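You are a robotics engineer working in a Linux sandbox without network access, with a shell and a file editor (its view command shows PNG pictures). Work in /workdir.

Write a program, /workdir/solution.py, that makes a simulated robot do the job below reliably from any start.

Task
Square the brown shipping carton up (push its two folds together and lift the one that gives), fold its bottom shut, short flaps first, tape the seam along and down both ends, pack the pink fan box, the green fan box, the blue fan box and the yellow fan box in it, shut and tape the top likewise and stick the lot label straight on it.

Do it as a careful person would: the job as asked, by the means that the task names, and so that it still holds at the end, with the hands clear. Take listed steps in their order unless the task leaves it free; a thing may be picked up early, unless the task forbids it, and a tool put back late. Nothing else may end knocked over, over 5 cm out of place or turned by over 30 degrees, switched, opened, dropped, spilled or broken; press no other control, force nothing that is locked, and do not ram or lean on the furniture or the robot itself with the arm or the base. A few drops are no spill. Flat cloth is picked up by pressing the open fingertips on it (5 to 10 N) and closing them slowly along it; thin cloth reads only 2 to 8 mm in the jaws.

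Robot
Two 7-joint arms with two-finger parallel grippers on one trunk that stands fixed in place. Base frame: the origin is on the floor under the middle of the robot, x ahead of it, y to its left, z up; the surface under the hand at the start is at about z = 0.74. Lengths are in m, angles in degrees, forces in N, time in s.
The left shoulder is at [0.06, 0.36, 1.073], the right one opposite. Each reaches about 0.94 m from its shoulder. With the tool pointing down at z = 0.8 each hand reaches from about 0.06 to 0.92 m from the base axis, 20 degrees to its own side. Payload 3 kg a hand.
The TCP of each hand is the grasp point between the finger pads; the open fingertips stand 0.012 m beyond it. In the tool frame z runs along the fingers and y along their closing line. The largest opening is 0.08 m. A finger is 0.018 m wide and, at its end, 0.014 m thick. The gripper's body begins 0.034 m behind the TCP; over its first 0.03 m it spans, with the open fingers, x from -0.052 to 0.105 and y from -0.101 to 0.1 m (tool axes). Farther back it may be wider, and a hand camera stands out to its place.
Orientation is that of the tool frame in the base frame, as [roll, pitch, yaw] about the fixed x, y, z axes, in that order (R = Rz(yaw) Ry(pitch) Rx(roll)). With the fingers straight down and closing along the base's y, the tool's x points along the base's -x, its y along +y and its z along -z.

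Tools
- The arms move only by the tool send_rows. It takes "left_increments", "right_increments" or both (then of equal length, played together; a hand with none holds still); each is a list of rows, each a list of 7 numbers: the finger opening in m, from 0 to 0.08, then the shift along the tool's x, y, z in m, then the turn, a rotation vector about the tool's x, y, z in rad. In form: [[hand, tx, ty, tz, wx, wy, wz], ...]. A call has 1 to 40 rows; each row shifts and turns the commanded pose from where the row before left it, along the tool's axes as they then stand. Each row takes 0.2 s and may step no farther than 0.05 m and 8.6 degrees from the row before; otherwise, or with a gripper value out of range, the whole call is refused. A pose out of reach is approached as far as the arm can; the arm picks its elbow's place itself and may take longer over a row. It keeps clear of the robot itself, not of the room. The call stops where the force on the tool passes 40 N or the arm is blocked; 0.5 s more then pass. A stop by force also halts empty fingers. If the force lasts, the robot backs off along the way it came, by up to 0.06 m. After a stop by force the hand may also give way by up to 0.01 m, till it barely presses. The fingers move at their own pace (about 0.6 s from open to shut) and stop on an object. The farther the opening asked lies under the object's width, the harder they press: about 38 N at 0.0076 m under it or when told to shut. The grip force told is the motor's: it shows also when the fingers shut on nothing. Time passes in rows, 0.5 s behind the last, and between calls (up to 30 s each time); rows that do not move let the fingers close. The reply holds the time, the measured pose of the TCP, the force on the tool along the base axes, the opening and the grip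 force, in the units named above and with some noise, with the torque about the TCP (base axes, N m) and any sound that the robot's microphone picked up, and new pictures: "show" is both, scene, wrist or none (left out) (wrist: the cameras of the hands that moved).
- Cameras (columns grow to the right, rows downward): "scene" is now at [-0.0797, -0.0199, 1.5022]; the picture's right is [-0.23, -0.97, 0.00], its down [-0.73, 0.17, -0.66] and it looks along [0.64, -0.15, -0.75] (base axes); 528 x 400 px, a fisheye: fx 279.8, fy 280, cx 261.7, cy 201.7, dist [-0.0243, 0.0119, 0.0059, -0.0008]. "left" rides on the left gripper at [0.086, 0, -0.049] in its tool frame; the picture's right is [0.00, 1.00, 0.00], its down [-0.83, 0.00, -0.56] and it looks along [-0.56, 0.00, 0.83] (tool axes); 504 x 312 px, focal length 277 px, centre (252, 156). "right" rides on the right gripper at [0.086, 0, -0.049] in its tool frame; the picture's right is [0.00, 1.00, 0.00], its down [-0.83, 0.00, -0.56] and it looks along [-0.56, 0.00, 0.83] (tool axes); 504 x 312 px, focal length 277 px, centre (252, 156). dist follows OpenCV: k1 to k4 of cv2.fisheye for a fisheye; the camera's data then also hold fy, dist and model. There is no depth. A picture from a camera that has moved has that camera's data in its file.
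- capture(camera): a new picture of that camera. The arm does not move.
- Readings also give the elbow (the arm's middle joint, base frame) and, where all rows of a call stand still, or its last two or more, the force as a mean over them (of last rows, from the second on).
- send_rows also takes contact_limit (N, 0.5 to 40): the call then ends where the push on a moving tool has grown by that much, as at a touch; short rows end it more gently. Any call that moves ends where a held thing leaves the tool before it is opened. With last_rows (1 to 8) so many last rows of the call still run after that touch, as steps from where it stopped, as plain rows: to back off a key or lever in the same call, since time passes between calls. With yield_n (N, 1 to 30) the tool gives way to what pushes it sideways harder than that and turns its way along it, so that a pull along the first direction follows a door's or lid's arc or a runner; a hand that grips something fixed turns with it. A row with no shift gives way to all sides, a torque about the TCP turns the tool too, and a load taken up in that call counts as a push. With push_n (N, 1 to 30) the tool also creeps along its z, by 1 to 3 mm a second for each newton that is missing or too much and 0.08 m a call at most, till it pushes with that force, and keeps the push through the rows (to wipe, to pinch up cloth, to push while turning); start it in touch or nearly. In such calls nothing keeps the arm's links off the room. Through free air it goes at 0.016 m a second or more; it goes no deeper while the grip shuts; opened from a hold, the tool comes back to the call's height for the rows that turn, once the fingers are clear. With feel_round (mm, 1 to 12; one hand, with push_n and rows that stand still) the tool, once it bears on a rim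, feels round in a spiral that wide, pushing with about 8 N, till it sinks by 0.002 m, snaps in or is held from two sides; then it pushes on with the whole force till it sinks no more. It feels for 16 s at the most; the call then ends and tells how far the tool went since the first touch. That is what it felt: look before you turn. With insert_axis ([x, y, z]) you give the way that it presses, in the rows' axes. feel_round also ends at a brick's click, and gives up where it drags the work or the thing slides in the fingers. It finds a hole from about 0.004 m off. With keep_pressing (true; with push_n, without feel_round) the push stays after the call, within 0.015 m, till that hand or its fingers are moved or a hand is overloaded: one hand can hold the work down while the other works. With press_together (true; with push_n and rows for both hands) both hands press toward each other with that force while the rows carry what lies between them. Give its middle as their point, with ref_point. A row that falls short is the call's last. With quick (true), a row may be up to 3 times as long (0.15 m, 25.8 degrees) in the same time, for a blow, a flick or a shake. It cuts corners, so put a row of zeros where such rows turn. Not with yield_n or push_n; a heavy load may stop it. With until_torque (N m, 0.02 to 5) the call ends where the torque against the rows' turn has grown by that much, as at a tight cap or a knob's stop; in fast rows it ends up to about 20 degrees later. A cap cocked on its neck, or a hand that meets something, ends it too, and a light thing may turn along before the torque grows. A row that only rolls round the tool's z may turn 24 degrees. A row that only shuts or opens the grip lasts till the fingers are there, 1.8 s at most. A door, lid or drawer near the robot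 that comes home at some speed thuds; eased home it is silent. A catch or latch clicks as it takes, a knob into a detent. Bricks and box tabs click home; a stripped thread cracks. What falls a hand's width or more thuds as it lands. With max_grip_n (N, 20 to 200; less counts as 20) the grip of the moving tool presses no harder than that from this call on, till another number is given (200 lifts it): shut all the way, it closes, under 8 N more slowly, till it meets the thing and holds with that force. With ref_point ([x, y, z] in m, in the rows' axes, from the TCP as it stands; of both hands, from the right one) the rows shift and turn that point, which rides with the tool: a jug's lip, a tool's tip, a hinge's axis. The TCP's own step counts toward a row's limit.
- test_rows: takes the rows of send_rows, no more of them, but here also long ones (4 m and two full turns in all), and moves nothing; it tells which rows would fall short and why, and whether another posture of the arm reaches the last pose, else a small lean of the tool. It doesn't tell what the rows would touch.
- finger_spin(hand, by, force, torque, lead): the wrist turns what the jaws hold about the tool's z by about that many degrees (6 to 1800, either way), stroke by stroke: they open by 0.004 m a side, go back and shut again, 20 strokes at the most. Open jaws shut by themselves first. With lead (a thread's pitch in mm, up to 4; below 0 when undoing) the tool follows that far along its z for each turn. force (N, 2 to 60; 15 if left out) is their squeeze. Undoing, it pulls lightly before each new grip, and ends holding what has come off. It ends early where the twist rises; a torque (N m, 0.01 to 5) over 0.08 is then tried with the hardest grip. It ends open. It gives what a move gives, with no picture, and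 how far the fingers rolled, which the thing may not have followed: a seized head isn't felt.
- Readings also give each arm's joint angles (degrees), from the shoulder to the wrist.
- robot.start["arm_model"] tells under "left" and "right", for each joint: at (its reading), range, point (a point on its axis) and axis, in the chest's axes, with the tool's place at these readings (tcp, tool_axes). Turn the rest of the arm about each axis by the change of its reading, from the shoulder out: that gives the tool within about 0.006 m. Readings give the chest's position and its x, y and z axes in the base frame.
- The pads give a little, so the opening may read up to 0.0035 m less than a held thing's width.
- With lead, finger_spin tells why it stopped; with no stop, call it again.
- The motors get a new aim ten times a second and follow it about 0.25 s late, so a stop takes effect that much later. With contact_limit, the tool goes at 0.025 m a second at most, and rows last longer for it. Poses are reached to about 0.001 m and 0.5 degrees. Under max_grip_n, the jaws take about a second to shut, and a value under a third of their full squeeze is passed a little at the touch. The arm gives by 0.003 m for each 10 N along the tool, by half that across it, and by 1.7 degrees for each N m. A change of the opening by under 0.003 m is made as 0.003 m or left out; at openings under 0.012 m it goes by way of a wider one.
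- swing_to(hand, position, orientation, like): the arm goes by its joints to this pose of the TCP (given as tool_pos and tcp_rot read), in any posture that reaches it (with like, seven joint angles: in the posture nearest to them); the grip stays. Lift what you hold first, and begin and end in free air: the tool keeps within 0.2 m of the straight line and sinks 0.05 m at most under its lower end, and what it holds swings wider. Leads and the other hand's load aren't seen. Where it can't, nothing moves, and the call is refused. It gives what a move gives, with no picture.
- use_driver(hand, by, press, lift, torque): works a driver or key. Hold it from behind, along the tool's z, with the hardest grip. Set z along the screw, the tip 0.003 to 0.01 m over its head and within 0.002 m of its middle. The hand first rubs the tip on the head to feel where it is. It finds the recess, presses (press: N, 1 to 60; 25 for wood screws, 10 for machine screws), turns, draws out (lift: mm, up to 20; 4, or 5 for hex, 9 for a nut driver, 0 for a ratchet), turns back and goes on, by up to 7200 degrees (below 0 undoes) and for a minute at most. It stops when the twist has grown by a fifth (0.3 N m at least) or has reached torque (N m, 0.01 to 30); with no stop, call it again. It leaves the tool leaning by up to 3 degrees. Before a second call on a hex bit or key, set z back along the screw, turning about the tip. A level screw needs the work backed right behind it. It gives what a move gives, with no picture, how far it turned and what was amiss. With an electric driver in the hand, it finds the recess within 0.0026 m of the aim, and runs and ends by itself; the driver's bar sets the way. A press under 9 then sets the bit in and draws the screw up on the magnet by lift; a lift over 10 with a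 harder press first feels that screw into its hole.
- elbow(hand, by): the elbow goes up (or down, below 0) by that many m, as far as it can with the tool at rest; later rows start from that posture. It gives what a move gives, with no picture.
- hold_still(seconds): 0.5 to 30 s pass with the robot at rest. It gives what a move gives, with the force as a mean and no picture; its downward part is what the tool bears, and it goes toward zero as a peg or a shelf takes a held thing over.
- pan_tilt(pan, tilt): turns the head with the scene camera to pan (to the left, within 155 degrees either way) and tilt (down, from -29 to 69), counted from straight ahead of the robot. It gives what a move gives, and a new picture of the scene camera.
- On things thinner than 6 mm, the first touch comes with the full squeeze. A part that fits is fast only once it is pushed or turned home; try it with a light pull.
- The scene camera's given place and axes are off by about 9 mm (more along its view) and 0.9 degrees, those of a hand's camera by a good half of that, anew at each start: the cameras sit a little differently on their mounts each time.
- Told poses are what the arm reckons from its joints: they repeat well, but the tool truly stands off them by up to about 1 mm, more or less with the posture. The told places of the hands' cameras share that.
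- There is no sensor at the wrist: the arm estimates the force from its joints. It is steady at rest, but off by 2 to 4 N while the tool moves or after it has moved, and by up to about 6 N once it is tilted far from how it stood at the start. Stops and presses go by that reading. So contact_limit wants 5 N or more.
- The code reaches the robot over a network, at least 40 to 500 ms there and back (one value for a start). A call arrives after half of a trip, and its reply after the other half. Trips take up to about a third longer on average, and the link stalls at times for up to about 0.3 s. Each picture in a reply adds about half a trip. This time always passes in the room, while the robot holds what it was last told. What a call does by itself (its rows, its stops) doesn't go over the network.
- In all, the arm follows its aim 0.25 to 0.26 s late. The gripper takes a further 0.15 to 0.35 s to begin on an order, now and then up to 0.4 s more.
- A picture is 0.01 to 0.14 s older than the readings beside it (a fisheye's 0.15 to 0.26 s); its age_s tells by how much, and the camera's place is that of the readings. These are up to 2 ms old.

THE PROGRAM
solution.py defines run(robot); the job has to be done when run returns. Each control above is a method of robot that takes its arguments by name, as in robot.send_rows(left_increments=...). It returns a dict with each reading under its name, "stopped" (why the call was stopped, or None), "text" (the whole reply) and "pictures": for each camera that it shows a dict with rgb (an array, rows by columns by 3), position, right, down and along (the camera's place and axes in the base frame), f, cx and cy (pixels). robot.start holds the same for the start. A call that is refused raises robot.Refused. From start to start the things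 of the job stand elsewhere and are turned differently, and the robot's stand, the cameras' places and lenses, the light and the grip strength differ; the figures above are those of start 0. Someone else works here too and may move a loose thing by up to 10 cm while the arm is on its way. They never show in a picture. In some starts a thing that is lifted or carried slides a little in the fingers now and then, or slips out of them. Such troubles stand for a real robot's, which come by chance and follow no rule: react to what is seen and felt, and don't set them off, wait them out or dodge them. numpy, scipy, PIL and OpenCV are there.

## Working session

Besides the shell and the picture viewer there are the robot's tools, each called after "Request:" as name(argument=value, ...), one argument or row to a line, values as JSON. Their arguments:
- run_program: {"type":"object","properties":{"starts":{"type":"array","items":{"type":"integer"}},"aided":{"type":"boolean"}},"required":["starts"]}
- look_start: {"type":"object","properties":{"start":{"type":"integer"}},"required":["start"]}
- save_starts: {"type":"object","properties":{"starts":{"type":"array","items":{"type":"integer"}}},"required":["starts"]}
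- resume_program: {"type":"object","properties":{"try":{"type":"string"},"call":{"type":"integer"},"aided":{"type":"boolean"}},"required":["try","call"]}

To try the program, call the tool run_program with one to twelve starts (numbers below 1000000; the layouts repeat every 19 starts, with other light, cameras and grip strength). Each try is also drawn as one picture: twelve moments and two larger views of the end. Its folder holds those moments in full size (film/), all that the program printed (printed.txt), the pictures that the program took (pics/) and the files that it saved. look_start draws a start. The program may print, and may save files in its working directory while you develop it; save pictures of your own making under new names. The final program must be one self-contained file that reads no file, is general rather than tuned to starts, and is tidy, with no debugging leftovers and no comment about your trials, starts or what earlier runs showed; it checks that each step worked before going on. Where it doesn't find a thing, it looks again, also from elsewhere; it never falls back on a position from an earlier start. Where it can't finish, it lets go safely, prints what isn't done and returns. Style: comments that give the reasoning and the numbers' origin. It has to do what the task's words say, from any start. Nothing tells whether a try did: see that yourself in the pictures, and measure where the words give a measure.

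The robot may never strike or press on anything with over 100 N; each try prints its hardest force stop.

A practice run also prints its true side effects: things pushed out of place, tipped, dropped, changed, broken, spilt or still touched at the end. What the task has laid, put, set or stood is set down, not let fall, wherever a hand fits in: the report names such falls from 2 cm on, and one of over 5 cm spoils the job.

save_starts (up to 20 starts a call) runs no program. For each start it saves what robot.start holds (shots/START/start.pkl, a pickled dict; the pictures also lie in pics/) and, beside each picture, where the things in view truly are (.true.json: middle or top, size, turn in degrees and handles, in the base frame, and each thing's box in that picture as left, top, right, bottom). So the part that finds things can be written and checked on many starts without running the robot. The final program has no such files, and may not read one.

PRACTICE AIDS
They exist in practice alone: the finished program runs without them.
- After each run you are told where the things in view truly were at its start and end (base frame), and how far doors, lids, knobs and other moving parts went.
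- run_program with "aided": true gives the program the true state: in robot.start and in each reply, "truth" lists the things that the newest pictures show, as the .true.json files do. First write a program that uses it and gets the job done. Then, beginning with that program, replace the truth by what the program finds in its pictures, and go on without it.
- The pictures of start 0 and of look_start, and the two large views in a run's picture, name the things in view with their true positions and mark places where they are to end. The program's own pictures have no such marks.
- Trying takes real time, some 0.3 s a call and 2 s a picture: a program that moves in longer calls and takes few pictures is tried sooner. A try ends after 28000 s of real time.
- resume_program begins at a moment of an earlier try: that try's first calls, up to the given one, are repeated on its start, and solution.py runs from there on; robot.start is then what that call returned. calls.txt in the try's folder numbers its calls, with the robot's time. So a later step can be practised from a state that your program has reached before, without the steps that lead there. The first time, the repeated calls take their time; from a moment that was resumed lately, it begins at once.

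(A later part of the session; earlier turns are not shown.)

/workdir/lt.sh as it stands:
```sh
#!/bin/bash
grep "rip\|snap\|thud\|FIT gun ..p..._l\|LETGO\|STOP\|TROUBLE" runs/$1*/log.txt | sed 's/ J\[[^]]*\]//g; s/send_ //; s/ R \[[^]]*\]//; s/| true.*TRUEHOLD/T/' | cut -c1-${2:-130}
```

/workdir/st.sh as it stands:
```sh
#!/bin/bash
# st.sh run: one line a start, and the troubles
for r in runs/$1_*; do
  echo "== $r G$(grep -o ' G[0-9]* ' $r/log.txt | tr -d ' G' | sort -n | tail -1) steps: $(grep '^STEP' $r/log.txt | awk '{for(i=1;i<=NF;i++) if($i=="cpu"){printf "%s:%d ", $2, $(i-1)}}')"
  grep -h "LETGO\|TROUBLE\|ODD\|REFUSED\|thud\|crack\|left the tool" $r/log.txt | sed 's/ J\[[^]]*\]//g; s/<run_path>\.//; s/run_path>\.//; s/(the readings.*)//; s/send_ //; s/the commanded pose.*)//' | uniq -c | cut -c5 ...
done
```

Request:
run_program(
  starts=[38,39,41,42,49,50,52,53,55,56],
  aided=true,
)

```text
start 38: the program ran to its end; ended at 1455 s after 621 calls; force stops 0; side effects: none; picture: runs/109_start38/film.png
truly, at the start (base frame, m): pink fan box middle [0.613, -0.118, 0.759], turned -167.0 degrees; brown shipping carton inside top [0.474, -0.298, 0.828], turned -88.0 degrees; green fan box middle [0.51, -0.023, 0.759], turned 9.0 degrees; blue fan box middle [0.646, 0.09, 0.759], turned 178.0 degrees; yellow fan box middle [0.855, 0.087, 0.759], turned -50.0 degrees; lot label middle [0.761, -0.163, 0.815], turned -75.0 degrees; brown shipping carton back bottom flap middle [0.432, -0.47, 0.752], turned to 0.0 degrees (shut 90.0, open 0.0); brown shipping carton back wall middle [0.526, -0.466, 0.752], turned to 178.0 degrees (shut 90.0, open 0.0); brown shipping carton front bottom flap middle [0.425, -0.301, 0.742], turned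 to 0.0 degrees (shut 90.0, open 0.0); brown shipping carton left bottom flap middle [0.427, -0.265, 0.749], turned to 0.0 degrees (shut 90.0, open 0.0); brown shipping carton left wall middle [0.517, -0.261, 0.749], turned to 2.0 degrees (shut 90.0, open 0.0); brown shipping carton back top flap middle [0.619, -0.462, 0.752], turned to 0.0 degrees (shut 90.0, open 0.0); brown shipping carton front top flap middle [0.612, -0.292, 0.742], turned to 0.0 degrees (shut 90.0, open 0.0); brown shipping carton left top flap middle [0.607, -0.258, 0.749], turned to 0.0 degrees (shut 90.0, open 0.0); label feeder middle [0.787, -0.156, 0.777], turned -75.0 degrees
truly, at the end (base frame, m): brown shipping carton middle [0.62, -0.02, 0.792], turned -113.0 degrees; lot label middle [0.577, -0.01, 0.845], turned 158.0 degrees
truly, parts that move: brown shipping carton back bottom flap turns from 90 (shut) to 0 (open) degrees: 0 at the start, 0 to 90.3 on the way, 90 at the end; brown shipping carton back wall turns from 90 (shut) to 0 (open) degrees: 178 at the start, 45.7 to 178 on the way, 90.9 at the end; brown shipping carton front bottom flap turns from 90 (shut) to 0 (open) degrees: 0 at the start, 0 to 90.3 on the way, 90.1 at the end; brown shipping carton left bottom flap turns from 90 (shut) to 0 (open) degrees: 0 at the start, 0 to 149.8 on the way, 89.8 at the end; brown shipping carton left wall turns from 90 (shut) to 0 (open) degrees: 2 at the start, 2 to 134.3 on the way, 89.1 at the end; brown shipping carton back top flap turns from 90 (shut) to 0 (open) degrees: 0 at the start, -0.3 to 90.3 on the way, 90.2 at the end; brown shipping carton front top flap turns from 90 (shut) to 0 (open) degrees: 0 at the start, -0.1 to 90.3 on the way, 90.2 at the end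; brown shipping carton left top flap turns from 90 (shut) to 0 (open) degrees: 0 at the start, 0 to 91.2 on the way, 89.9 at the end
all steps done 1454.5

start 39: the program ran to its end; ended at 1446 s after 601 calls; force stops 0; side effects: none; picture: runs/109_start39/film.png
truly, at the start (base frame, m): pink fan box middle [0.398, 0.064, 0.759], turned 102.0 degrees; brown shipping carton inside top [0.417, -0.145, 0.828], turned -88.0 degrees; green fan box middle [0.539, 0.058, 0.759], turned -1.0 degrees; blue fan box middle [0.525, 0.198, 0.759], turned 21.0 degrees; yellow fan box middle [0.72, 0.128, 0.759], turned -143.0 degrees; lot label middle [0.678, -0.048, 0.815], turned -76.0 degrees; brown shipping carton left wall middle [0.461, -0.109, 0.749], turned to 2.0 degrees (shut 90.0, open 0.0); brown shipping carton front top flap middle [0.555, -0.141, 0.742], turned to 0.0 degrees (shut 90.0, open 0.0); brown shipping carton back wall middle [0.467, -0.314, 0.752], turned to 178.0 degrees (shut 90.0, open 0.0); brown shipping carton left top flap middle [0.55, -0.106, 0.749], turned to 0.0 degrees (shut 90.0, open 0.0); brown shipping carton back top flap middle [0.561, -0.311, 0.752], turned to 0.0 degrees (shut 90.0, open 0.0); brown shipping carton front bottom flap middle [0.368, -0.147, 0.742], turned to 0.0 degrees (shut 90.0, open 0.0); brown shipping carton left bottom flap middle [0.371, -0.111, 0.749], turned to 0.0 degrees (shut 90.0, open 0.0); brown shipping carton back bottom flap middle [0.373, -0.316, 0.752], turned to 0.0 degrees (shut 90.0, open 0.0); label feeder middle [0.703, -0.042, 0.777], turned -76.0 degrees; leaflet middle [0.894, -0.255, 0.873], turned -88.0 degrees
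truly, at the end (base frame, m): brown shipping carton middle [0.533, -0.334, 0.792], turned -107.0 degrees; lot label middle [0.493, -0.325, 0.845], turned 163.0 degrees; brown shipping carton right top flap middle [0.426, -0.385, 0.839], turned to 89.9 degrees (shut 90.0, open 0.0); brown shipping carton right wall middle [0.414, -0.427, 0.792], turned to 88.6 degrees (shut 90.0, open 0.0); brown shipping carton back top flap middle [0.407, -0.3, 0.843], turned to 90.2 degrees (shut 90.0, open 0.0); brown shipping carton front top flap middle [0.492, -0.321, 0.843], turned to 90.2 degrees (shut 90.0, open 0.0); red tape gun middle [0.544, -0.58, 0.769], turned 7.0 degrees
truly, parts that move: brown shipping carton left wall turns from 90 (shut) to 0 (open) degrees: 2 at the start, 2 to 133.6 on the way, 88.6 at the end; brown shipping carton front top flap turns from 90 (shut) to 0 (open) degrees: 0 at the start, 0 to 90.3 on the way, 90.2 at the end; brown shipping carton back wall turns from 90 (shut) to 0 (open) degrees: 178 at the start, 46.4 to 178 on the way, 91.4 at the end; brown shipping carton left top flap turns from 90 (shut) to 0 (open) degrees: 0 at the start, 0 to 94.6 on the way, 89.9 at the end; brown shipping carton back top flap turns from 90 (shut) to 0 (open) degrees: 0 at the start, -0.2 to 90.3 on the way, 90.2 at the end; brown shipping carton front bottom flap turns from 90 (shut) to 0 (open) degrees: 0 at the start, 0 to 90.4 on the way, 90.1 at the end; brown shipping carton left bottom flap turns from 90 (shut) to 0 (open) degrees: 0 at the start, 0 to 150.4 on the way, 89.7 at the end; brown shipping carton back bottom flap turns from 90 (shut) to 0 (open) degrees: 0 at the start, 0 to 90.3 on the way, 90 at the end
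all steps done 1446.3

start 41: the program ran to its end; ended at 1650 s after 727 calls; force stops 0; side effects: none; picture: runs/109_start41/film.png
truly, at the start (base frame, m): brown shipping carton middle [0.512, -0.11, 0.742], turned -93.0 degrees; pink fan box middle [0.436, 0.089, 0.759], turned 3.0 degrees; brown shipping carton inside top [0.468, -0.108, 0.828], turned -93.0 degrees; green fan box middle [0.597, 0.103, 0.759], turned -99.0 degrees; blue fan box middle [0.509, 0.209, 0.759], turned 102.0 degrees; yellow fan box middle [0.648, 0.31, 0.759], turned 150.0 degrees; lot label middle [0.684, 0.078, 0.815], turned -84.0 degrees; brown shipping carton front top flap middle [0.606, -0.115, 0.742], turned to 0.0 degrees (shut 90.0, open 0.0); brown shipping carton left top flap middle [0.604, -0.079, 0.749], turned to 0.0 degrees (shut 90.0, open 0.0); brown shipping carton back top flap middle [0.598, -0.284, 0.752], turned to 0.0 degrees (shut 90.0, open 0.0); brown shipping carton left wall middle [0.514, -0.075, 0.749], turned to 2.0 degrees (shut 90.0, open 0.0); brown shipping carton back wall middle [0.504, -0.28, 0.752], turned to 178.0 degrees (shut 90.0, open 0.0); brown shipping carton front bottom flap middle [0.418, -0.106, 0.742], turned to 0.0 degrees (shut 90.0, open 0.0); brown shipping carton left bottom flap middle [0.424, -0.071, 0.749], turned to 0.0 degrees (shut 90.0, open 0.0); brown shipping carton back bottom flap middle [0.41, -0.275, 0.752], turned to 0.0 degrees (shut 90.0, open 0.0); label feeder middle [0.71, 0.081, 0.777], turned -84.0 degrees
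truly, at the end (base frame, m): brown shipping carton middle [0.554, -0.216, 0.792], turned -102.0 degrees; lot label middle [0.509, -0.213, 0.845], turned 168.0 degrees; brown shipping carton right top flap middle [0.451, -0.278, 0.839], turned to 90.0 degrees (shut 90.0, open 0.0)
truly, parts that move: brown shipping carton front top flap turns from 90 (shut) to 0 (open) degrees: 0 at the start, 0 to 90.3 on the way, 90.2 at the end; brown shipping carton left top flap turns from 90 (shut) to 0 (open) degrees: 0 at the start, 0 to 92.6 on the way, 90 at the end; brown shipping carton back top flap turns from 90 (shut) to 0 (open) degrees: 0 at the start, 0 to 90.3 on the way, 90.2 at the end; brown shipping carton left wall turns from 90 (shut) to 0 (open) degrees: 2 at the start, 2 to 133.8 on the way, 87.8 at the end; brown shipping carton back wall turns from 90 (shut) to 0 (open) degrees: 178 at the start, 46.2 to 178 on the way, 92.2 at the end; brown shipping carton front bottom flap turns from 90 (shut) to 0 (open) degrees: 0 at the start, 0 to 90.3 on the way, 90.1 at the end; brown shipping carton left bottom flap turns from 90 (shut) to 0 (open) degrees: 0 at the start, 0 to 151.3 on the way, 89.7 at the end; brown shipping carton back bottom flap turns from 90 (shut) to 0 (open) degrees: 0 at the start, 0 to 90.3 on the way, 90 at the end
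Trying again because a move ended early (stopped in row 8 (right hand): the held thing left the tool; the commanded pose is now the measured one).
Trying again because a move ended early (right hand out of reach, approached as far as the arm can).
Trying again because the left arm finds no way to [ 0.33 -0.25  1.02].
all steps done 1649.6

start 42: the program ran to its end; ended at 1384 s after 652 calls; force stops 0; side effects: pk label is still touched; picture: runs/109_start42/film.png
truly, at the start (base frame, m): pink fan box middle [0.51, 0.115, 0.759], turned 0.0 degrees; brown shipping carton inside top [0.5, -0.085, 0.828], turned -90.0 degrees; green fan box middle [0.643, 0.307, 0.759], turned 76.0 degrees; blue fan box middle [0.512, 0.334, 0.759], turned 163.0 degrees; yellow fan box middle [0.744, 0.33, 0.759], turned -110.0 degrees; lot label middle [0.695, 0.13, 0.815], turned -90.0 degrees; brown shipping carton left bottom flap middle [0.455, -0.05, 0.749], turned to 0.0 degrees (shut 90.0, open 0.0); brown shipping carton front bottom flap middle [0.451, -0.085, 0.742], turned to 0.0 degrees (shut 90.0, open 0.0); brown shipping carton left wall middle [0.545, -0.05, 0.749], turned to 2.0 degrees (shut 90.0, open 0.0); brown shipping carton back bottom flap middle [0.451, -0.255, 0.752], turned to 0.0 degrees (shut 90.0, open 0.0); brown shipping carton left top flap middle [0.635, -0.05, 0.749], turned to 0.0 degrees (shut 90.0, open 0.0); brown shipping carton front top flap middle [0.639, -0.085, 0.742], turned to 0.0 degrees (shut 90.0, open 0.0); brown shipping carton back wall middle [0.545, -0.255, 0.752], turned to 178.0 degrees (shut 90.0, open 0.0); label feeder middle [0.721, 0.13, 0.777], turned -90.0 degrees; brown shipping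 carton back top flap middle [0.639, -0.255, 0.752], turned to 0.0 degrees (shut 90.0, open 0.0)
truly, at the end (base frame, m): brown shipping carton middle [0.567, -0.216, 0.792], turned -102.0 degrees; lot label middle [0.689, 0.131, 1.056], turned -90.0 degrees; label feeder middle [0.721, 0.13, 0.777], turned -90.0 degrees; brown shipping carton front top flap middle [0.525, -0.207, 0.843], turned to 90.3 degrees (shut 90.0, open 0.0)
truly, parts that move: brown shipping carton left bottom flap turns from 90 (shut) to 0 (open) degrees: 0 at the start, 0 to 153.8 on the way, 89.8 at the end; brown shipping carton front bottom flap turns from 90 (shut) to 0 (open) degrees: 0 at the start, 0 to 90.4 on the way, 90.1 at the end; brown shipping carton left wall turns from 90 (shut) to 0 (open) degrees: 2 at the start, 2 to 133.4 on the way, 87.9 at the end; brown shipping carton back bottom flap turns from 90 (shut) to 0 (open) degrees: 0 at the start, 0 to 90.3 on the way, 90.1 at the end; brown shipping carton left top flap turns from 90 (shut) to 0 (open) degrees: 0 at the start, 0 to 94.7 on the way, 90 at the end; brown shipping carton front top flap turns from 90 (shut) to 0 (open) degrees: 0 at the start, 0 to 90.3 on the way, 90.3 at the end; brown shipping carton back wall turns from 90 (shut) to 0 (open) degrees: 178 at the start, 46.6 to 178 on the way, 92.1 at the end; brown shipping carton back top flap turns from 90 (shut) to 0 (open) degrees: 0 at the start, -0.3 to 90.3 on the way, 90.3 at the end
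Trying again because the left arm finds no way to [0.4  0.4  1.14].
Trying again because the left arm finds no way to [ 0.52 -0.02  1.15].
Trying again because the left arm finds no way to [ 0.52 -0.02  1.15].
TROUBLE in 15 stick the label on : the left arm finds no way to [ 0.52 -0.02  1.15]

start 49: the program ran to its end; ended at 1502 s after 694 calls; force stops 0; side effects: none; picture: runs/109_start49/film.png
truly, at the start (base frame, m): brown shipping carton middle [0.556, -0.142, 0.742], turned -73.0 degrees; pink fan box middle [0.527, 0.043, 0.759], turned 14.0 degrees; brown shipping carton inside top [0.513, -0.156, 0.829], turned -73.0 degrees; green fan box middle [0.533, 0.174, 0.759], turned -177.0 degrees; blue fan box middle [0.537, 0.272, 0.759], turned -157.0 degrees; yellow fan box middle [0.693, 0.315, 0.759], turned -75.0 degrees; lot label middle [0.727, 0.063, 0.815], turned -76.0 degrees; brown shipping carton left top flap middle [0.631, -0.082, 0.749], turned to 0.0 degrees (shut 90.0, open 0.0); brown shipping carton front top flap middle [0.645, -0.114, 0.742], turned to 0.0 degrees (shut 90.0, open 0.0); brown shipping carton left wall middle [0.545, -0.109, 0.749], turned to 2.0 degrees (shut 90.0, open 0.0); brown shipping carton back top flap middle [0.696, -0.276, 0.752], turned to 0.0 degrees (shut 90.0, open 0.0); brown shipping carton back wall middle [0.607, -0.304, 0.752], turned to 178.0 degrees (shut 90.0, open 0.0); label feeder middle [0.753, 0.069, 0.777], turned -76.0 degrees; brown shipping carton left bottom flap middle [0.459, -0.136, 0.749], turned to 0.0 degrees (shut 90.0, open 0.0); brown shipping carton front bottom flap middle [0.466, -0.17, 0.742], turned to 0.0 degrees (shut 90.0, open 0.0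); leaflet middle [0.928, -0.294, 0.873], turned -91.0 degrees
truly, at the end (base frame, m): brown shipping carton middle [0.574, -0.236, 0.792], turned -106.0 degrees; lot label middle [0.53, -0.231, 0.845], turned 164.0 degrees; brown shipping carton right top flap middle [0.467, -0.289, 0.839], turned to 89.9 degrees (shut 90.0, open 0.0)
truly, parts that move: brown shipping carton left top flap turns from 90 (shut) to 0 (open) degrees: 0 at the start, 0 to 93.7 on the way, 89.9 at the end; brown shipping carton front top flap turns from 90 (shut) to 0 (open) degrees: 0 at the start, -0.4 to 90.3 on the way, 90.2 at the end; brown shipping carton left wall turns from 90 (shut) to 0 (open) degrees: 2 at the start, 2 to 133.9 on the way, 88.8 at the end; brown shipping carton back top flap turns from 90 (shut) to 0 (open) degrees: 0 at the start, 0 to 90.3 on the way, 90.2 at the end; brown shipping carton back wall turns from 90 (shut) to 0 (open) degrees: 178 at the start, 46.1 to 178 on the way, 91.2 at the end; brown shipping carton left bottom flap turns from 90 (shut) to 0 (open) degrees: 0 at the start, 0 to 148.9 on the way, 89.8 at the end; brown shipping carton front bottom flap turns from 90 (shut) to 0 (open) degrees: 0 at the start, 0 to 90.3 on the way, 90.1 at the end; brown shipping carton back bottom flap turns from 90 (shut) to 0 (open) degrees: 0 at the start, 0 to 90.4 on the way, 90 at the end
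all steps done 1502.0

start 50: the program ran to its end; ended at 577 s after 324 calls; force stops 0; side effects: none; picture: runs/109_start50/film.png
truly, at the start (base frame, m): pink fan box middle [0.439, 0.101, 0.759], turned 125.0 degrees; brown shipping carton inside top [0.43, -0.242, 0.828], turned -73.0 degrees; green fan box middle [0.473, -0.032, 0.759], turned -13.0 degrees; blue fan box middle [0.6, 0.217, 0.759], turned -1.0 degrees; yellow fan box middle [0.758, 0.126, 0.759], turned -173.0 degrees; lot label middle [0.706, -0.044, 0.815], turned -118.0 degrees; brown shipping carton back wall middle [0.523, -0.391, 0.752], turned to 178.0 degrees (shut 90.0, open 0.0); brown shipping carton left wall middle [0.463, -0.195, 0.749], turned to 2.0 degrees (shut 90.0, open 0.0); brown shipping carton front top flap middle [0.563, -0.201, 0.742], turned to 0.0 degrees (shut 90.0, open 0.0); brown shipping carton back top flap middle [0.613, -0.363, 0.752], turned to 0.0 degrees (shut 90.0, open 0.0); brown shipping carton left top flap middle [0.549, -0.168, 0.749], turned to 0.0 degrees (shut 90.0, open 0.0); label feeder middle [0.729, -0.057, 0.777], turned -118.0 degrees; brown shipping carton front bottom flap middle [0.383, -0.256, 0.742], turned to 0.0 degrees (shut 90.0, open 0.0); brown shipping carton back bottom flap middle [0.434, -0.419, 0.752], turned to 0.0 degrees (shut 90.0, open 0.0); brown shipping carton left bottom flap middle [0.377, -0.222, 0.749], turned to 0.0 degrees (shut 90.0, open 0.0)
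truly, at the end (base frame, m): brown shipping carton middle [0.397, -0.155, 0.876], turned -106.0 degrees; pink fan box middle [0.439, 0.101, 0.759], turned 125.0 degrees; green fan box middle [0.779, 0.231, 0.759], turned 0.0 degrees; blue fan box middle [0.6, 0.217, 0.759], turned -1.0 degrees; yellow fan box middle [0.758, 0.126, 0.759], turned -173.0 degrees; lot label middle [0.706, -0.044, 0.815], turned -118.0 degrees; red tape gun middle [0.402, -0.394, 0.828], turned -93.0 degrees; brown shipping carton right wall middle [0.446, -0.297, 0.876], turned to 89.2 degrees (shut 90.0, open 0.0); brown shipping carton right bottom flap middle [0.458, -0.256, 0.922], turned to 91.0 degrees (shut 90.0, open 0.0)
truly, parts that move: brown shipping carton back wall turns from 90 (shut) to 0 (open) degrees: 178 at the start, 46.5 to 178 on the way, 90.8 at the end; brown shipping carton left wall turns from 90 (shut) to 0 (open) degrees: 2 at the start, 2 to 133.5 on the way, 89.2 at the end; brown shipping carton front top flap turns from 90 (shut) to 0 (open) degrees: 0 at the start, 0 to 1.4 on the way, 0.9 at the end; brown shipping carton back top flap turns from 90 (shut) to 0 (open) degrees: 0 at the start, -0.2 to 2.1 on the way, 1.1 at the end; brown shipping carton left top flap turns from 90 (shut) to 0 (open) degrees: 0 at the start, 0 to 0 on the way, 0 at the end; brown shipping carton front bottom flap turns from 90 (shut) to 0 (open) degrees: 0 at the start, 0 to 79.4 on the way, 46.1 at the end; brown shipping carton back bottom flap turns from 90 (shut) to 0 (open) degrees: 0 at the start, 0 to 79 on the way, 45.8 at the end; brown shipping carton left bottom flap turns from 90 (shut) to 0 (open) degrees: 0 at the start, 0 to 150.7 on the way, 91.6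 at the end
Trying again because a move ended early (stopped in row 16 (right hand): the held thing left the tool; the commanded pose is now the measured one).
Trying again because the tape gun was not found.
Trying again because the tape gun was not found.
TROUBLE in 5 tape the bottom : the tape gun was not found

start 52: the program ran to its end; ended at 1350 s after 593 calls; force stops 0; side effects: none; picture: runs/109_start52/film.png
truly, at the start (base frame, m): brown shipping carton middle [0.595, -0.135, 0.742], turned -90.0 degrees; pink fan box middle [0.593, 0.056, 0.759], turned 149.0 degrees; brown shipping carton inside top [0.55, -0.135, 0.828], turned -90.0 degrees; green fan box middle [0.796, 0.265, 0.759], turned -15.0 degrees; blue fan box middle [0.485, 0.261, 0.759], turned -62.0 degrees; yellow fan box middle [0.62, 0.31, 0.759], turned 162.0 degrees; lot label middle [0.745, 0.08, 0.815], turned -90.0 degrees; brown shipping carton front bottom flap middle [0.501, -0.135, 0.742], turned to 0.0 degrees (shut 90.0, open 0.0); brown shipping carton left bottom flap middle [0.505, -0.1, 0.749], turned to 0.0 degrees (shut 90.0, open 0.0); brown shipping carton back bottom flap middle [0.501, -0.305, 0.752], turned to 0.0 degrees (shut 90.0, open 0.0); brown shipping carton left wall middle [0.595, -0.1, 0.749], turned to 2.0 degrees (shut 90.0, open 0.0); brown shipping carton back wall middle [0.595, -0.305, 0.752], turned to 178.0 degrees (shut 90.0, open 0.0); brown shipping carton front top flap middle [0.689, -0.135, 0.742], turned to 0.0 degrees (shut 90.0, open 0.0); brown shipping carton left top flap middle [0.685, -0.1, 0.749], turned to 0.0 degrees (shut 90.0, open 0.0); brown shipping carton back top flap middle [0.689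, -0.305, 0.752], turned to 0.0 degrees (shut 90.0, open 0.0); label feeder middle [0.771, 0.08, 0.777], turned -90.0 degrees
truly, at the end (base frame, m): brown shipping carton middle [0.616, -0.22, 0.792], turned -102.0 degrees; lot label middle [0.573, -0.214, 0.845], turned 168.0 degrees
truly, parts that move: brown shipping carton front bottom flap turns from 90 (shut) to 0 (open) degrees: 0 at the start, 0 to 90.3 on the way, 90.1 at the end; brown shipping carton left bottom flap turns from 90 (shut) to 0 (open) degrees: 0 at the start, 0 to 149.6 on the way, 89.8 at the end; brown shipping carton back bottom flap turns from 90 (shut) to 0 (open) degrees: 0 at the start, 0 to 90.4 on the way, 90 at the end; brown shipping carton left wall turns from 90 (shut) to 0 (open) degrees: 2 at the start, 2 to 133.8 on the way, 88.6 at the end; brown shipping carton back wall turns from 90 (shut) to 0 (open) degrees: 178 at the start, 46.2 to 178 on the way, 91.4 at the end; brown shipping carton front top flap turns from 90 (shut) to 0 (open) degrees: 0 at the start, -0.5 to 90.3 on the way, 90.2 at the end; brown shipping carton left top flap turns from 90 (shut) to 0 (open) degrees: 0 at the start, 0 to 92.5 on the way, 89.9 at the end; brown shipping carton back top flap turns from 90 (shut) to 0 (open) degrees: 0 at the start, 0 to 90.3 on the way, 90.2 at the end
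all steps done 1350.2

start 53: the program ran to its end; ended at 1051 s after 481 calls; force stops 0; side effects: none; picture: runs/109_start53/film.png
truly, at the start (base frame, m): pink fan box middle [0.693, -0.043, 0.759], turned -171.0 degrees; brown shipping carton inside top [0.547, -0.259, 0.828], turned -81.0 degrees; green fan box middle [0.694, 0.048, 0.759], turned 2.0 degrees; blue fan box middle [0.597, 0.21, 0.759], turned 145.0 degrees; yellow fan box middle [0.844, 0.184, 0.759], turned 107.0 degrees; lot label middle [0.833, -0.04, 0.815], turned -93.0 degrees; brown shipping carton left wall middle [0.586, -0.218, 0.749], turned to 2.0 degrees (shut 90.0, open 0.0); brown shipping carton left bottom flap middle [0.497, -0.232, 0.749], turned to 0.0 degrees (shut 90.0, open 0.0); brown shipping carton front bottom flap middle [0.499, -0.267, 0.742], turned to 0.0 degrees (shut 90.0, open 0.0); brown shipping carton back wall middle [0.618, -0.42, 0.752], turned to 178.0 degrees (shut 90.0, open 0.0); brown shipping carton left top flap middle [0.675, -0.204, 0.749], turned to 0.0 degrees (shut 90.0, open 0.0); brown shipping carton front top flap middle [0.684, -0.238, 0.742], turned to 0.0 degrees (shut 90.0, open 0.0); brown shipping carton back bottom flap middle [0.525, -0.435, 0.752], turned to 0.0 degrees (shut 90.0, open 0.0); brown shipping carton back top flap middle [0.71, -0.406, 0.752], turned to 0.0 degrees (shut 90.0, open 0.0); label feeder middle [0.859, -0.042, 0.777], turned -93.0 degrees; red tape gun middle [0.722, -0.604, 0.769], turned 25.0 degrees
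truly, at the end (base frame, m): brown shipping carton middle [0.669, -0.213, 0.792], turned -106.0 degrees; green fan box middle [0.509, 0.082, 0.759], turned 90.0 degrees; blue fan box middle [0.597, 0.21, 0.759], turned 145.0 degrees; yellow fan box middle [0.844, 0.184, 0.759], turned 107.0 degrees; lot label middle [0.833, -0.04, 0.815], turned -93.0 degrees; brown shipping carton right top flap middle [0.551, -0.307, 0.882], turned to 0.0 degrees (shut 90.0, open 0.0)
truly, parts that move: brown shipping carton left wall turns from 90 (shut) to 0 (open) degrees: 2 at the start, 2 to 134.3 on the way, 88.7 at the end; brown shipping carton left bottom flap turns from 90 (shut) to 0 (open) degrees: 0 at the start, 0 to 149.7 on the way, 90 at the end; brown shipping carton front bottom flap turns from 90 (shut) to 0 (open) degrees: 0 at the start, 0 to 90.3 on the way, 90.2 at the end; brown shipping carton back wall turns from 90 (shut) to 0 (open) degrees: 178 at the start, 45.7 to 178 on the way, 91.3 at the end; brown shipping carton left top flap turns from 90 (shut) to 0 (open) degrees: 0 at the start, 0 to 1 on the way, 1 at the end; brown shipping carton front top flap turns from 90 (shut) to 0 (open) degrees: 0 at the start, -0.1 to 2.1 on the way, 0.9 at the end; brown shipping carton back bottom flap turns from 90 (shut) to 0 (open) degrees: 0 at the start, 0 to 90.3 on the way, 90.2 at the end; brown shipping carton back top flap turns from 90 (shut) to 0 (open) degrees: 0 at the start, -0.2 to 2.6 on the way, 0.6 at the end
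Trying again because the left arm cannot reach [ 0.62 -0.18  0.99].
Trying again because the left arm cannot reach [ 0.62 -0.18  0.99].
Trying again because the left arm cannot reach [ 0.62 -0.18  0.99].
TROUBLE in 9 pack the green fan box : the left arm cannot reach [ 0.62 -0.18  0.99]

start 55: the program ran to its end; ended at 1365 s after 729 calls; force stops 0; side effects: none; picture: runs/109_start55/film.png
truly, at the start (base frame, m): brown shipping carton middle [0.63, -0.227, 0.742], turned -88.0 degrees; pink fan box middle [0.515, -0.003, 0.759], turned 30.0 degrees; brown shipping carton inside top [0.585, -0.229, 0.828], turned -88.0 degrees; green fan box middle [0.585, 0.134, 0.759], turned -2.0 degrees; blue fan box middle [0.63, 0.252, 0.759], turned 162.0 degrees; yellow fan box middle [0.833, 0.141, 0.759], turned -14.0 degrees; lot label middle [0.761, -0.011, 0.815], turned -116.0 degrees; brown shipping carton front bottom flap middle [0.536, -0.231, 0.742], turned to 0.0 degrees (shut 90.0, open 0.0); brown shipping carton left bottom flap middle [0.538, -0.196, 0.749], turned to 0.0 degrees (shut 90.0, open 0.0); brown shipping carton back bottom flap middle [0.543, -0.401, 0.752], turned to 0.0 degrees (shut 90.0, open 0.0); brown shipping carton left wall middle [0.628, -0.192, 0.749], turned to 2.0 degrees (shut 90.0, open 0.0); brown shipping carton back wall middle [0.636, -0.397, 0.752], turned to 178.0 degrees (shut 90.0, open 0.0); label feeder middle [0.785, -0.022, 0.777], turned -116.0 degrees; brown shipping carton left top flap middle [0.718, -0.189, 0.749], turned to 0.0 degrees (shut 90.0, open 0.0); brown shipping carton front top flap middle [0.723, -0.223, 0.742], turned to 0.0 degrees (shut 90.0, open 0.0);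 brown shipping carton back top flap middle [0.73, -0.393, 0.752], turned to 0.0 degrees (shut 90.0, open 0.0)
truly, at the end (base frame, m): brown shipping carton middle [0.604, -0.205, 0.792], turned -107.0 degrees; green fan box middle [0.554, -0.094, 0.766], turned -12.0 degrees; yellow fan box middle [0.539, -0.156, 0.765], turned -16.0 degrees; lot label middle [0.761, -0.011, 0.815], turned -116.0 degrees; red tape gun middle [0.541, -0.428, 0.789], turned -53.0 degrees
truly, parts that move: brown shipping carton front bottom flap turns from 90 (shut) to 0 (open) degrees: 0 at the start, 0 to 90.4 on the way, 90.2 at the end; brown shipping carton left bottom flap turns from 90 (shut) to 0 (open) degrees: 0 at the start, 0 to 150.8 on the way, 89.7 at the end; brown shipping carton back bottom flap turns from 90 (shut) to 0 (open) degrees: 0 at the start, 0 to 90.3 on the way, 90 at the end; brown shipping carton left wall turns from 90 (shut) to 0 (open) degrees: 2 at the start, 2 to 135 on the way, 88.9 at the end; brown shipping carton back wall turns from 90 (shut) to 0 (open) degrees: 178 at the start, 45 to 178 on the way, 91.1 at the end; brown shipping carton left top flap turns from 90 (shut) to 0 (open) degrees: 0 at the start, 0 to 92.2 on the way, 88.2 at the end; brown shipping carton front top flap turns from 90 (shut) to 0 (open) degrees: 0 at the start, 0 to 90.3 on the way, 52.3 at the end; brown shipping carton back top flap turns from 90 (shut) to 0 (open) degrees: 0 at the start, 0 to 81.9 on the way, 46.8 at the end
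Trying again because a move ended early (left hand out of reach, approached as far as the arm can).
Trying again because a move ended early (left hand out of reach, approached as far as the arm can).
Trying again because a move ended early (stopped in row 8 (right hand): the held thing left the tool; the commanded pose is now the measured one).
Trying again because the tape gun was not found.
Trying again because the tape gun was not found.
TROUBLE in 14 tape the top : the tape gun was not found

start 56: the program ran to its end; ended at 1021 s after 501 calls; force stops 0; side effects: none; picture: runs/109_start56/film.png
truly, at the start (base frame, m): brown shipping carton middle [0.631, -0.178, 0.742], turned -60.0 degrees; pink fan box middle [0.566, 0.045, 0.759], turned -25.0 degrees; brown shipping carton inside top [0.592, -0.2, 0.828], turned -60.0 degrees; green fan box middle [0.572, 0.186, 0.759], turned 179.0 degrees; blue fan box middle [0.604, 0.329, 0.759], turned 153.0 degrees; yellow fan box middle [0.815, 0.27, 0.759], turned -42.0 degrees; lot label middle [0.81, 0.062, 0.815], turned -72.0 degrees; brown shipping carton left bottom flap middle [0.535, -0.192, 0.749], turned to 0.0 degrees (shut 90.0, open 0.0); brown shipping carton front bottom flap middle [0.549, -0.224, 0.742], turned to 0.0 degrees (shut 90.0, open 0.0); brown shipping carton left wall middle [0.613, -0.147, 0.749], turned to 2.0 degrees (shut 90.0, open 0.0); brown shipping carton back bottom flap middle [0.633, -0.372, 0.752], turned to 0.0 degrees (shut 90.0, open 0.0); brown shipping carton left top flap middle [0.692, -0.103, 0.749], turned to 0.0 degrees (shut 90.0, open 0.0); brown shipping carton front top flap middle [0.712, -0.131, 0.742], turned to 0.0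 degrees (shut 90.0, open 0.0); brown shipping carton back wall middle [0.715, -0.325, 0.752], turned to 178.0 degrees (shut 90.0, open 0.0); label feeder middle [0.834, 0.07, 0.777], turned -72.0 degrees; brown shipping carton back top flap middle [0.796, -0.279, 0.752], turned to 0.0 degrees (shut 90.0, open 0.0)
truly, at the end (base frame, m): brown shipping carton middle [0.667, -0.2, 0.792], turned -102.0 degrees; green fan box middle [0.54, 0.268, 0.759], turned -171.0 degrees; blue fan box middle [0.604, 0.329, 0.759], turned 153.0 degrees; yellow fan box middle [0.815, 0.27, 0.759], turned -42.0 degrees; lot label middle [0.81, 0.062, 0.815], turned -72.0 degrees; brown shipping carton right top flap middle [0.556, -0.303, 0.882], turned to 0.0 degrees (shut 90.0, open 0.0)
truly, parts that move: brown shipping carton left bottom flap turns from 90 (shut) to 0 (open) degrees: 0 at the start, 0 to 151.5 on the way, 90 at the end; brown shipping carton front bottom flap turns from 90 (shut) to 0 (open) degrees: 0 at the start, 0 to 90.3 on the way, 90.2 at the end; brown shipping carton left wall turns from 90 (shut) to 0 (open) degrees: 2 at the start, 2 to 133.5 on the way, 88.4 at the end; brown shipping carton back bottom flap turns from 90 (shut) to 0 (open) degrees: 0 at the start, 0 to 90.3 on the way, 90.2 at the end; brown shipping carton left top flap turns from 90 (shut) to 0 (open) degrees: 0 at the start, 0 to 0.1 on the way, 0.1 at the end; brown shipping carton front top flap turns from 90 (shut) to 0 (open) degrees: 0 at the start, 0 to 2.2 on the way, 0.9 at the end; brown shipping carton back wall turns from 90 (shut) to 0 (open) degrees: 178 at the start, 46.5 to 178 on the way, 91.6 at the end; brown shipping carton back top flap turns from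 90 (shut) to 0 (open) degrees: 0 at the start, 0 to 3.4 on the way, 1.2 at the end
Trying again because the left arm cannot reach [ 0.61 -0.18  0.99].
Trying again because the left arm cannot reach [ 0.61 -0.18  0.99].
Trying again because the left arm cannot reach [ 0.61 -0.18  0.99].
TROUBLE in 9 pack the green fan box : the left arm cannot reach [ 0.61 -0.18  0.99]
```

```bash
cd /workdir; ./st.sh 109 | cut -c1-210; for s in 41 50 55; do echo "== $s"; grep -n "TRUEHOLD\|left the tool\|pick_gun:.* G[0-9]" runs/109_start$s/log.txt | grep -v LETGO | sed 's/ J\[[^]]*\]//g; s/FIT gun.*_l.\] //; s/| true.*TRUEHOLD/HOLD/; s/STOP stopped in//; s/: the held.*//' | cut -c1-130 | tail -12; done
```

```text
== runs/109_start38 G41 steps: 0:0 1:53 2:198 3:246 4:291 5:335 6:567 7:617 8:669 9:741 10:812 11:885 12:983 13:1032 14:1081 15:1315 16:1447 
== runs/109_start39 G35 steps: 0:0 1:55 2:200 3:249 4:295 5:340 6:574 7:625 8:680 9:755 10:828 11:901 12:963 13:1014 14:1065 15:1307 16:1439 
  1      ODD elbow 0.0 unlike 40 like [  46   20   14  135  -19  -13 -174]
== runs/109_start41 G31 steps: 0:0 1:54 2:220 3:268 4:314 5:359 6:804 7:853 8:902 9:973 10:1045 11:1116 12:1179 13:1228 14:1278 15:1540 16:1643 
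  1   107.7 set_box_down>carry_box:1561 L [0.432 0.12  0.871] F[-1  0  0] o0.026 thud  STOP stopped in row 4 (left hand): the held thing left the tool; the commanded pose is now the meas
  1   397.2 tape>measure_hold:1881 R [ 0.497 -0.512  1.072] F[ 0  1 -1] o0.000   STOP stopped in row 8 (right hand): the held thing left the tool; the commanded pose is now the measured 
  1 LETGO Dropped: a move ended early (stopped in row 8 (right hand): the held thing left the tool;  ['tape:1990', 'measure_hold:1881', 'move:535']
  1 LETGO FellShort: a move ended early (right hand out of reach, approached as far as the arm can) ['tape:1988', 'pick_gun:1862', 'sight_gun:1849']
  8   REFUSED swing_to the robot refused a call (it found no way there; nothing moved)
  1 LETGO Trouble: the left arm finds no way to [ 0.33 -0.25  1.02] ['tape:1998', 'tape_from_left:1964', 'start_strip:1948']
  8   REFUSED swing_to the robot refused a call (it found no way there; nothing moved)
  1   1304.4 tape>pick_gun:1871 R [ 0.484 -0.616  0.822] F[ 0 -1  0] o0.019   STOP stopped in row 6 (right hand): the held thing left the tool; the commanded pose is now the measured one
== runs/109_start42 G32 steps: 0:0 1:54 2:198 3:247 4:293 5:337 6:566 7:615 8:664 9:737 10:812 11:919 12:982 13:1032 14:1082 15:1310 
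  1   839.8 lay_in>carry_box:1556 L [0.528 0.328 0.958] F[ 0 -5  1] o0.027 thud  STOP stopped in row 10 (left hand): the held thing left the tool; the commanded pose is now the measured 
  8   REFUSED swing_to the robot refused a call (it found no way there; nothing moved)
  1 LETGO Trouble: the left arm finds no way to [0.4  0.4  1.14] ['stick_label:2122', 'peel_label:2096', 'park:1405']
 16   REFUSED swing_to the robot refused a call (it found no way there; nothing moved)
  1 LETGO Trouble: the left arm finds no way to [ 0.52 -0.02  1.15] ['measure:1496', 'fly:1398', 'swing:1380']
 16   REFUSED swing_to the robot refused a call (it found no way there; nothing moved)
  1 LETGO Trouble: the left arm finds no way to [ 0.52 -0.02  1.15] ['measure:1496', 'fly:1398', 'swing:1380']
 16   REFUSED swing_to the robot refused a call (it found no way there; nothing moved)
  1 LETGO Trouble: the left arm finds no way to [ 0.52 -0.02  1.15] ['measure:1496', 'fly:1398', 'swing:1380']
  8   REFUSED swing_to the robot refused a call (it found no way there; nothing moved)
  1 TROUBLE the left arm finds no way to [ 0.52 -0.02  1.15]
== runs/109_start49 G37 steps: 0:0 1:50 2:285 3:332 4:376 5:418 6:641 7:689 8:735 9:804 10:872 11:970 12:1059 13:1106 14:1154 15:1373 16:1495 
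  1   74.3 set_box_down>carry_box:1556 L [0.548 0.174 0.842] F[-1 -1  1] o0.025   STOP stopped in row 4 (left hand): the held thing left the tool; the commanded pose is now the measured 
  1   896.8 lay_in>carry_box:1556 L [0.554 0.279 0.848] F[-1  1 -1] o0.034   STOP stopped in row 4 (left hand): the held thing left the tool; the commanded pose is now the measured one
  1   995.6 lay_in>carry_box:1556 L [0.697 0.296 0.842] F[-1  0 -2] o0.034   STOP stopped in row 4 (left hand): the held thing left the tool; the commanded pose is now the measured one
== runs/109_start50 G36 steps: 0:0 1:48 2:180 3:226 4:269 5:311 
  1   336.4 tape>pick_gun:1871 R [ 0.568 -0.664  0.905] F[ 1 -1 -1] o0.024   STOP stopped in row 16 (right hand): the held thing left the tool; the commanded pose is now the measured one
  1   379.5 tape>measure_hold:1881 R [ 0.42  -0.512  1.067] F[1 0 0] o0.012   STOP stopped in row 16 (right hand): the held thing left the tool; the commanded pose is now the measured on
  1 LETGO Dropped: a move ended early (stopped in row 16 (right hand): the held thing left the tool;  ['tape:1990', 'measure_hold:1881', 'move:535']
  3 LETGO Trouble: the tape gun was not found ['tape:1988', 'pick_gun:1862', 'sight_gun:1852']
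  1 TROUBLE the tape gun was not found
== runs/109_start52 G35 steps: 0:0 1:51 2:188 3:234 4:279 5:322 6:552 7:601 8:650 9:721 10:791 11:862 12:920 13:968 14:1017 15:1245 16:1344 
== runs/109_start53 G28 steps: 0:0 1:52 2:276 3:323 4:368 5:412 6:648 7:695 8:744 9:813 
  4 LETGO Trouble: the left arm cannot reach [ 0.62 -0.18  0.99] ['pack:2025', 'lay_in:2038', 'carry_box:1558']
  1 TROUBLE the left arm cannot reach [ 0.62 -0.18  0.99]
== runs/109_start55 G37 steps: 0:0 1:47 2:185 3:230 4:275 5:316 6:534 7:578 8:622 9:687 10:752 11:845 12:968 13:1014 14:1130 
  1   774.8 lay_in>carry_box:1556 L [0.647 0.245 0.858] F[-1 -1  2] o0.034   STOP stopped in row 5 (left hand): the held thing left the tool; the commanded pose is now the measured one
  1   906.1 lay_in>carry_box:1561 L [0.752 0.109 0.991] F[0 0 2] o0.040 thud  STOP stopped in row 5 (left hand): the held thing left the tool; the commanded pose is now the measured one
  1 LETGO FellShort: a move ended early (left hand out of reach, approached as far as the arm can) ['fold_long_top_flaps:1835', 'move:535']
  8   REFUSED swing_to the robot refused a call (it found no way there; nothing moved)
  1 LETGO FellShort: a move ended early (left hand out of reach, approached as far as the arm can) ['fold_long_top_flaps:1835', 'move:535']
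  8   REFUSED swing_to the robot refused a call (it found no way there; nothing moved)
  1   1163.0 tape>measure_hold:1881 R [ 0.577 -0.549  1.073] F[2 2 0] o0.000   STOP stopped in row 8 (right hand): the held thing left the tool; the commanded pose is now the measured on
  1 LETGO Dropped: a move ended early (stopped in row 8 (right hand): the held thing left the tool;  ['tape:1990', 'measure_hold:1881', 'move:535']
  3 LETGO Trouble: the tape gun was not found ['tape:1988', 'pick_gun:1862', 'sight_gun:1852']
  1 TROUBLE the tape gun was not found
== runs/109_start56 G44 steps: 0:0 1:47 2:264 3:308 4:351 5:393 6:612 7:659 8:705 9:771 
  4 LETGO Trouble: the left arm cannot reach [ 0.61 -0.18  0.99] ['pack:2025', 'lay_in:2038', 'carry_box:1558']
  1 TROUBLE the left arm cannot reach [ 0.61 -0.18  0.99]
== 41
290:  606.0 send_ tape>pick_gun:1872 R [ 0.662 -0.515  1.014] F[ 1  1 -5] o0.022  G30 
296:[85.986  -0.1274  0.0023] m0.65 n160 HOLD 86.2 -0.1279 0.0028
323:[86.0402 -0.1316  0.0027] m0.80 n165 HOLD 85.5 -0.1314 0.0041
349:[85.6786 -0.1356  0.0034] m0.80 n188 HOLD 85.6 -0.1358 0.0044
587:  1302.3 send_ tape>pick_gun:1869 R [ 0.475 -0.622  0.768] F[1 0 1] o0.022  G18 
588:  1304.4 send_ tape>pick_gun:1871 R [ 0.484 -0.616  0.822] F[ 0 -1  0] o0.019    row 6 (right hand)
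589:  1306.9 send_ tape>pick_gun:1875 R [ 0.485 -0.616  0.822] F[ 0 -1 -1] o0.050  G0 
598:  1326.8 send_ tape>pick_gun:1869 R [ 0.477 -0.622  0.768] F[ 0  0 -2] o0.022  G18 
600:  1336.4 send_ tape>pick_gun:1872 R [ 0.665 -0.518  1.012] F[ 0  0 -3] o0.022  G29 
606:[85.3457 -0.1276  0.0017] m0.66 n170 HOLD 85.2 -0.1274 0.0029
634:[85.9888 -0.1316  0.0022] m0.82 n196 HOLD 85.8 -0.1316 0.0034
659:[86.7351 -0.1359  0.0018] m0.80 n201 HOLD 85.9 -0.1353 0.0043
== 50
170:  332.7 send_ tape>pick_gun:1869 R [ 0.519 -0.647  0.769] F[0 2 0] o0.022  G18 
171:  336.4 send_ tape>pick_gun:1871 R [ 0.568 -0.664  0.905] F[ 1 -1 -1] o0.024    row 16 (right hand)
172:  338.8 send_ tape>pick_gun:1875 R [ 0.568 -0.664  0.905] F[ 0 -1 -1] o0.050  G0 
186:  365.4 send_ tape>pick_gun:1869 R [ 0.507 -0.67   0.768] F[1 1 0] o0.022  G17 
188:  374.4 send_ tape>pick_gun:1872 R [ 0.71  -0.745  1.011] F[ 0  0 -4] o0.022  G36 
190:  379.5 send_ tape>measure_hold:1881 R [ 0.42  -0.512  1.067] F[1 0 0] o0.012    row 16 (right hand)
== 55
170:  337.1 send_ tape>pick_gun:1869 R [ 0.531 -0.644  0.768] F[0 0 0] o0.022  G18 
172:  346.2 send_ tape>pick_gun:1872 R [ 0.745 -0.624  1.013] F[ 0  2 -7] o0.022  G37 
178:[83.9417 -0.1306  0.0017] m0.60 n117 HOLD 83.8 -0.1298 0.0025
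205:[84.1465 -0.132   0.0016] m0.82 n135 HOLD 83.5 -0.1326 0.0037
231:[84.1427 -0.1348  0.0022] m0.82 n144 HOLD 83.2 -0.1349 0.0039
377:  774.8 send_ lay_in>carry_box:1556 L [0.647 0.245 0.858] F[-1 -1  2] o0.034    row 5 (left hand)
446:  906.1 send_ lay_in>carry_box:1561 L [0.752 0.109 0.991] F[0 0 2] o0.040 thud   row 5 (left hand)
572:  1150.7 send_ tape>pick_gun:1869 R [ 0.529 -0.645  0.769] F[-2  0  3] o0.022  G19 
574:  1159.7 send_ tape>pick_gun:1872 R [ 0.744 -0.624  1.012] F[ 1  3 -4] o0.022  G37 
576:  1163.0 send_ tape>measure_hold:1881 R [ 0.577 -0.549  1.073] F[2 2 0] o0.000    row 8 (right hand)
```

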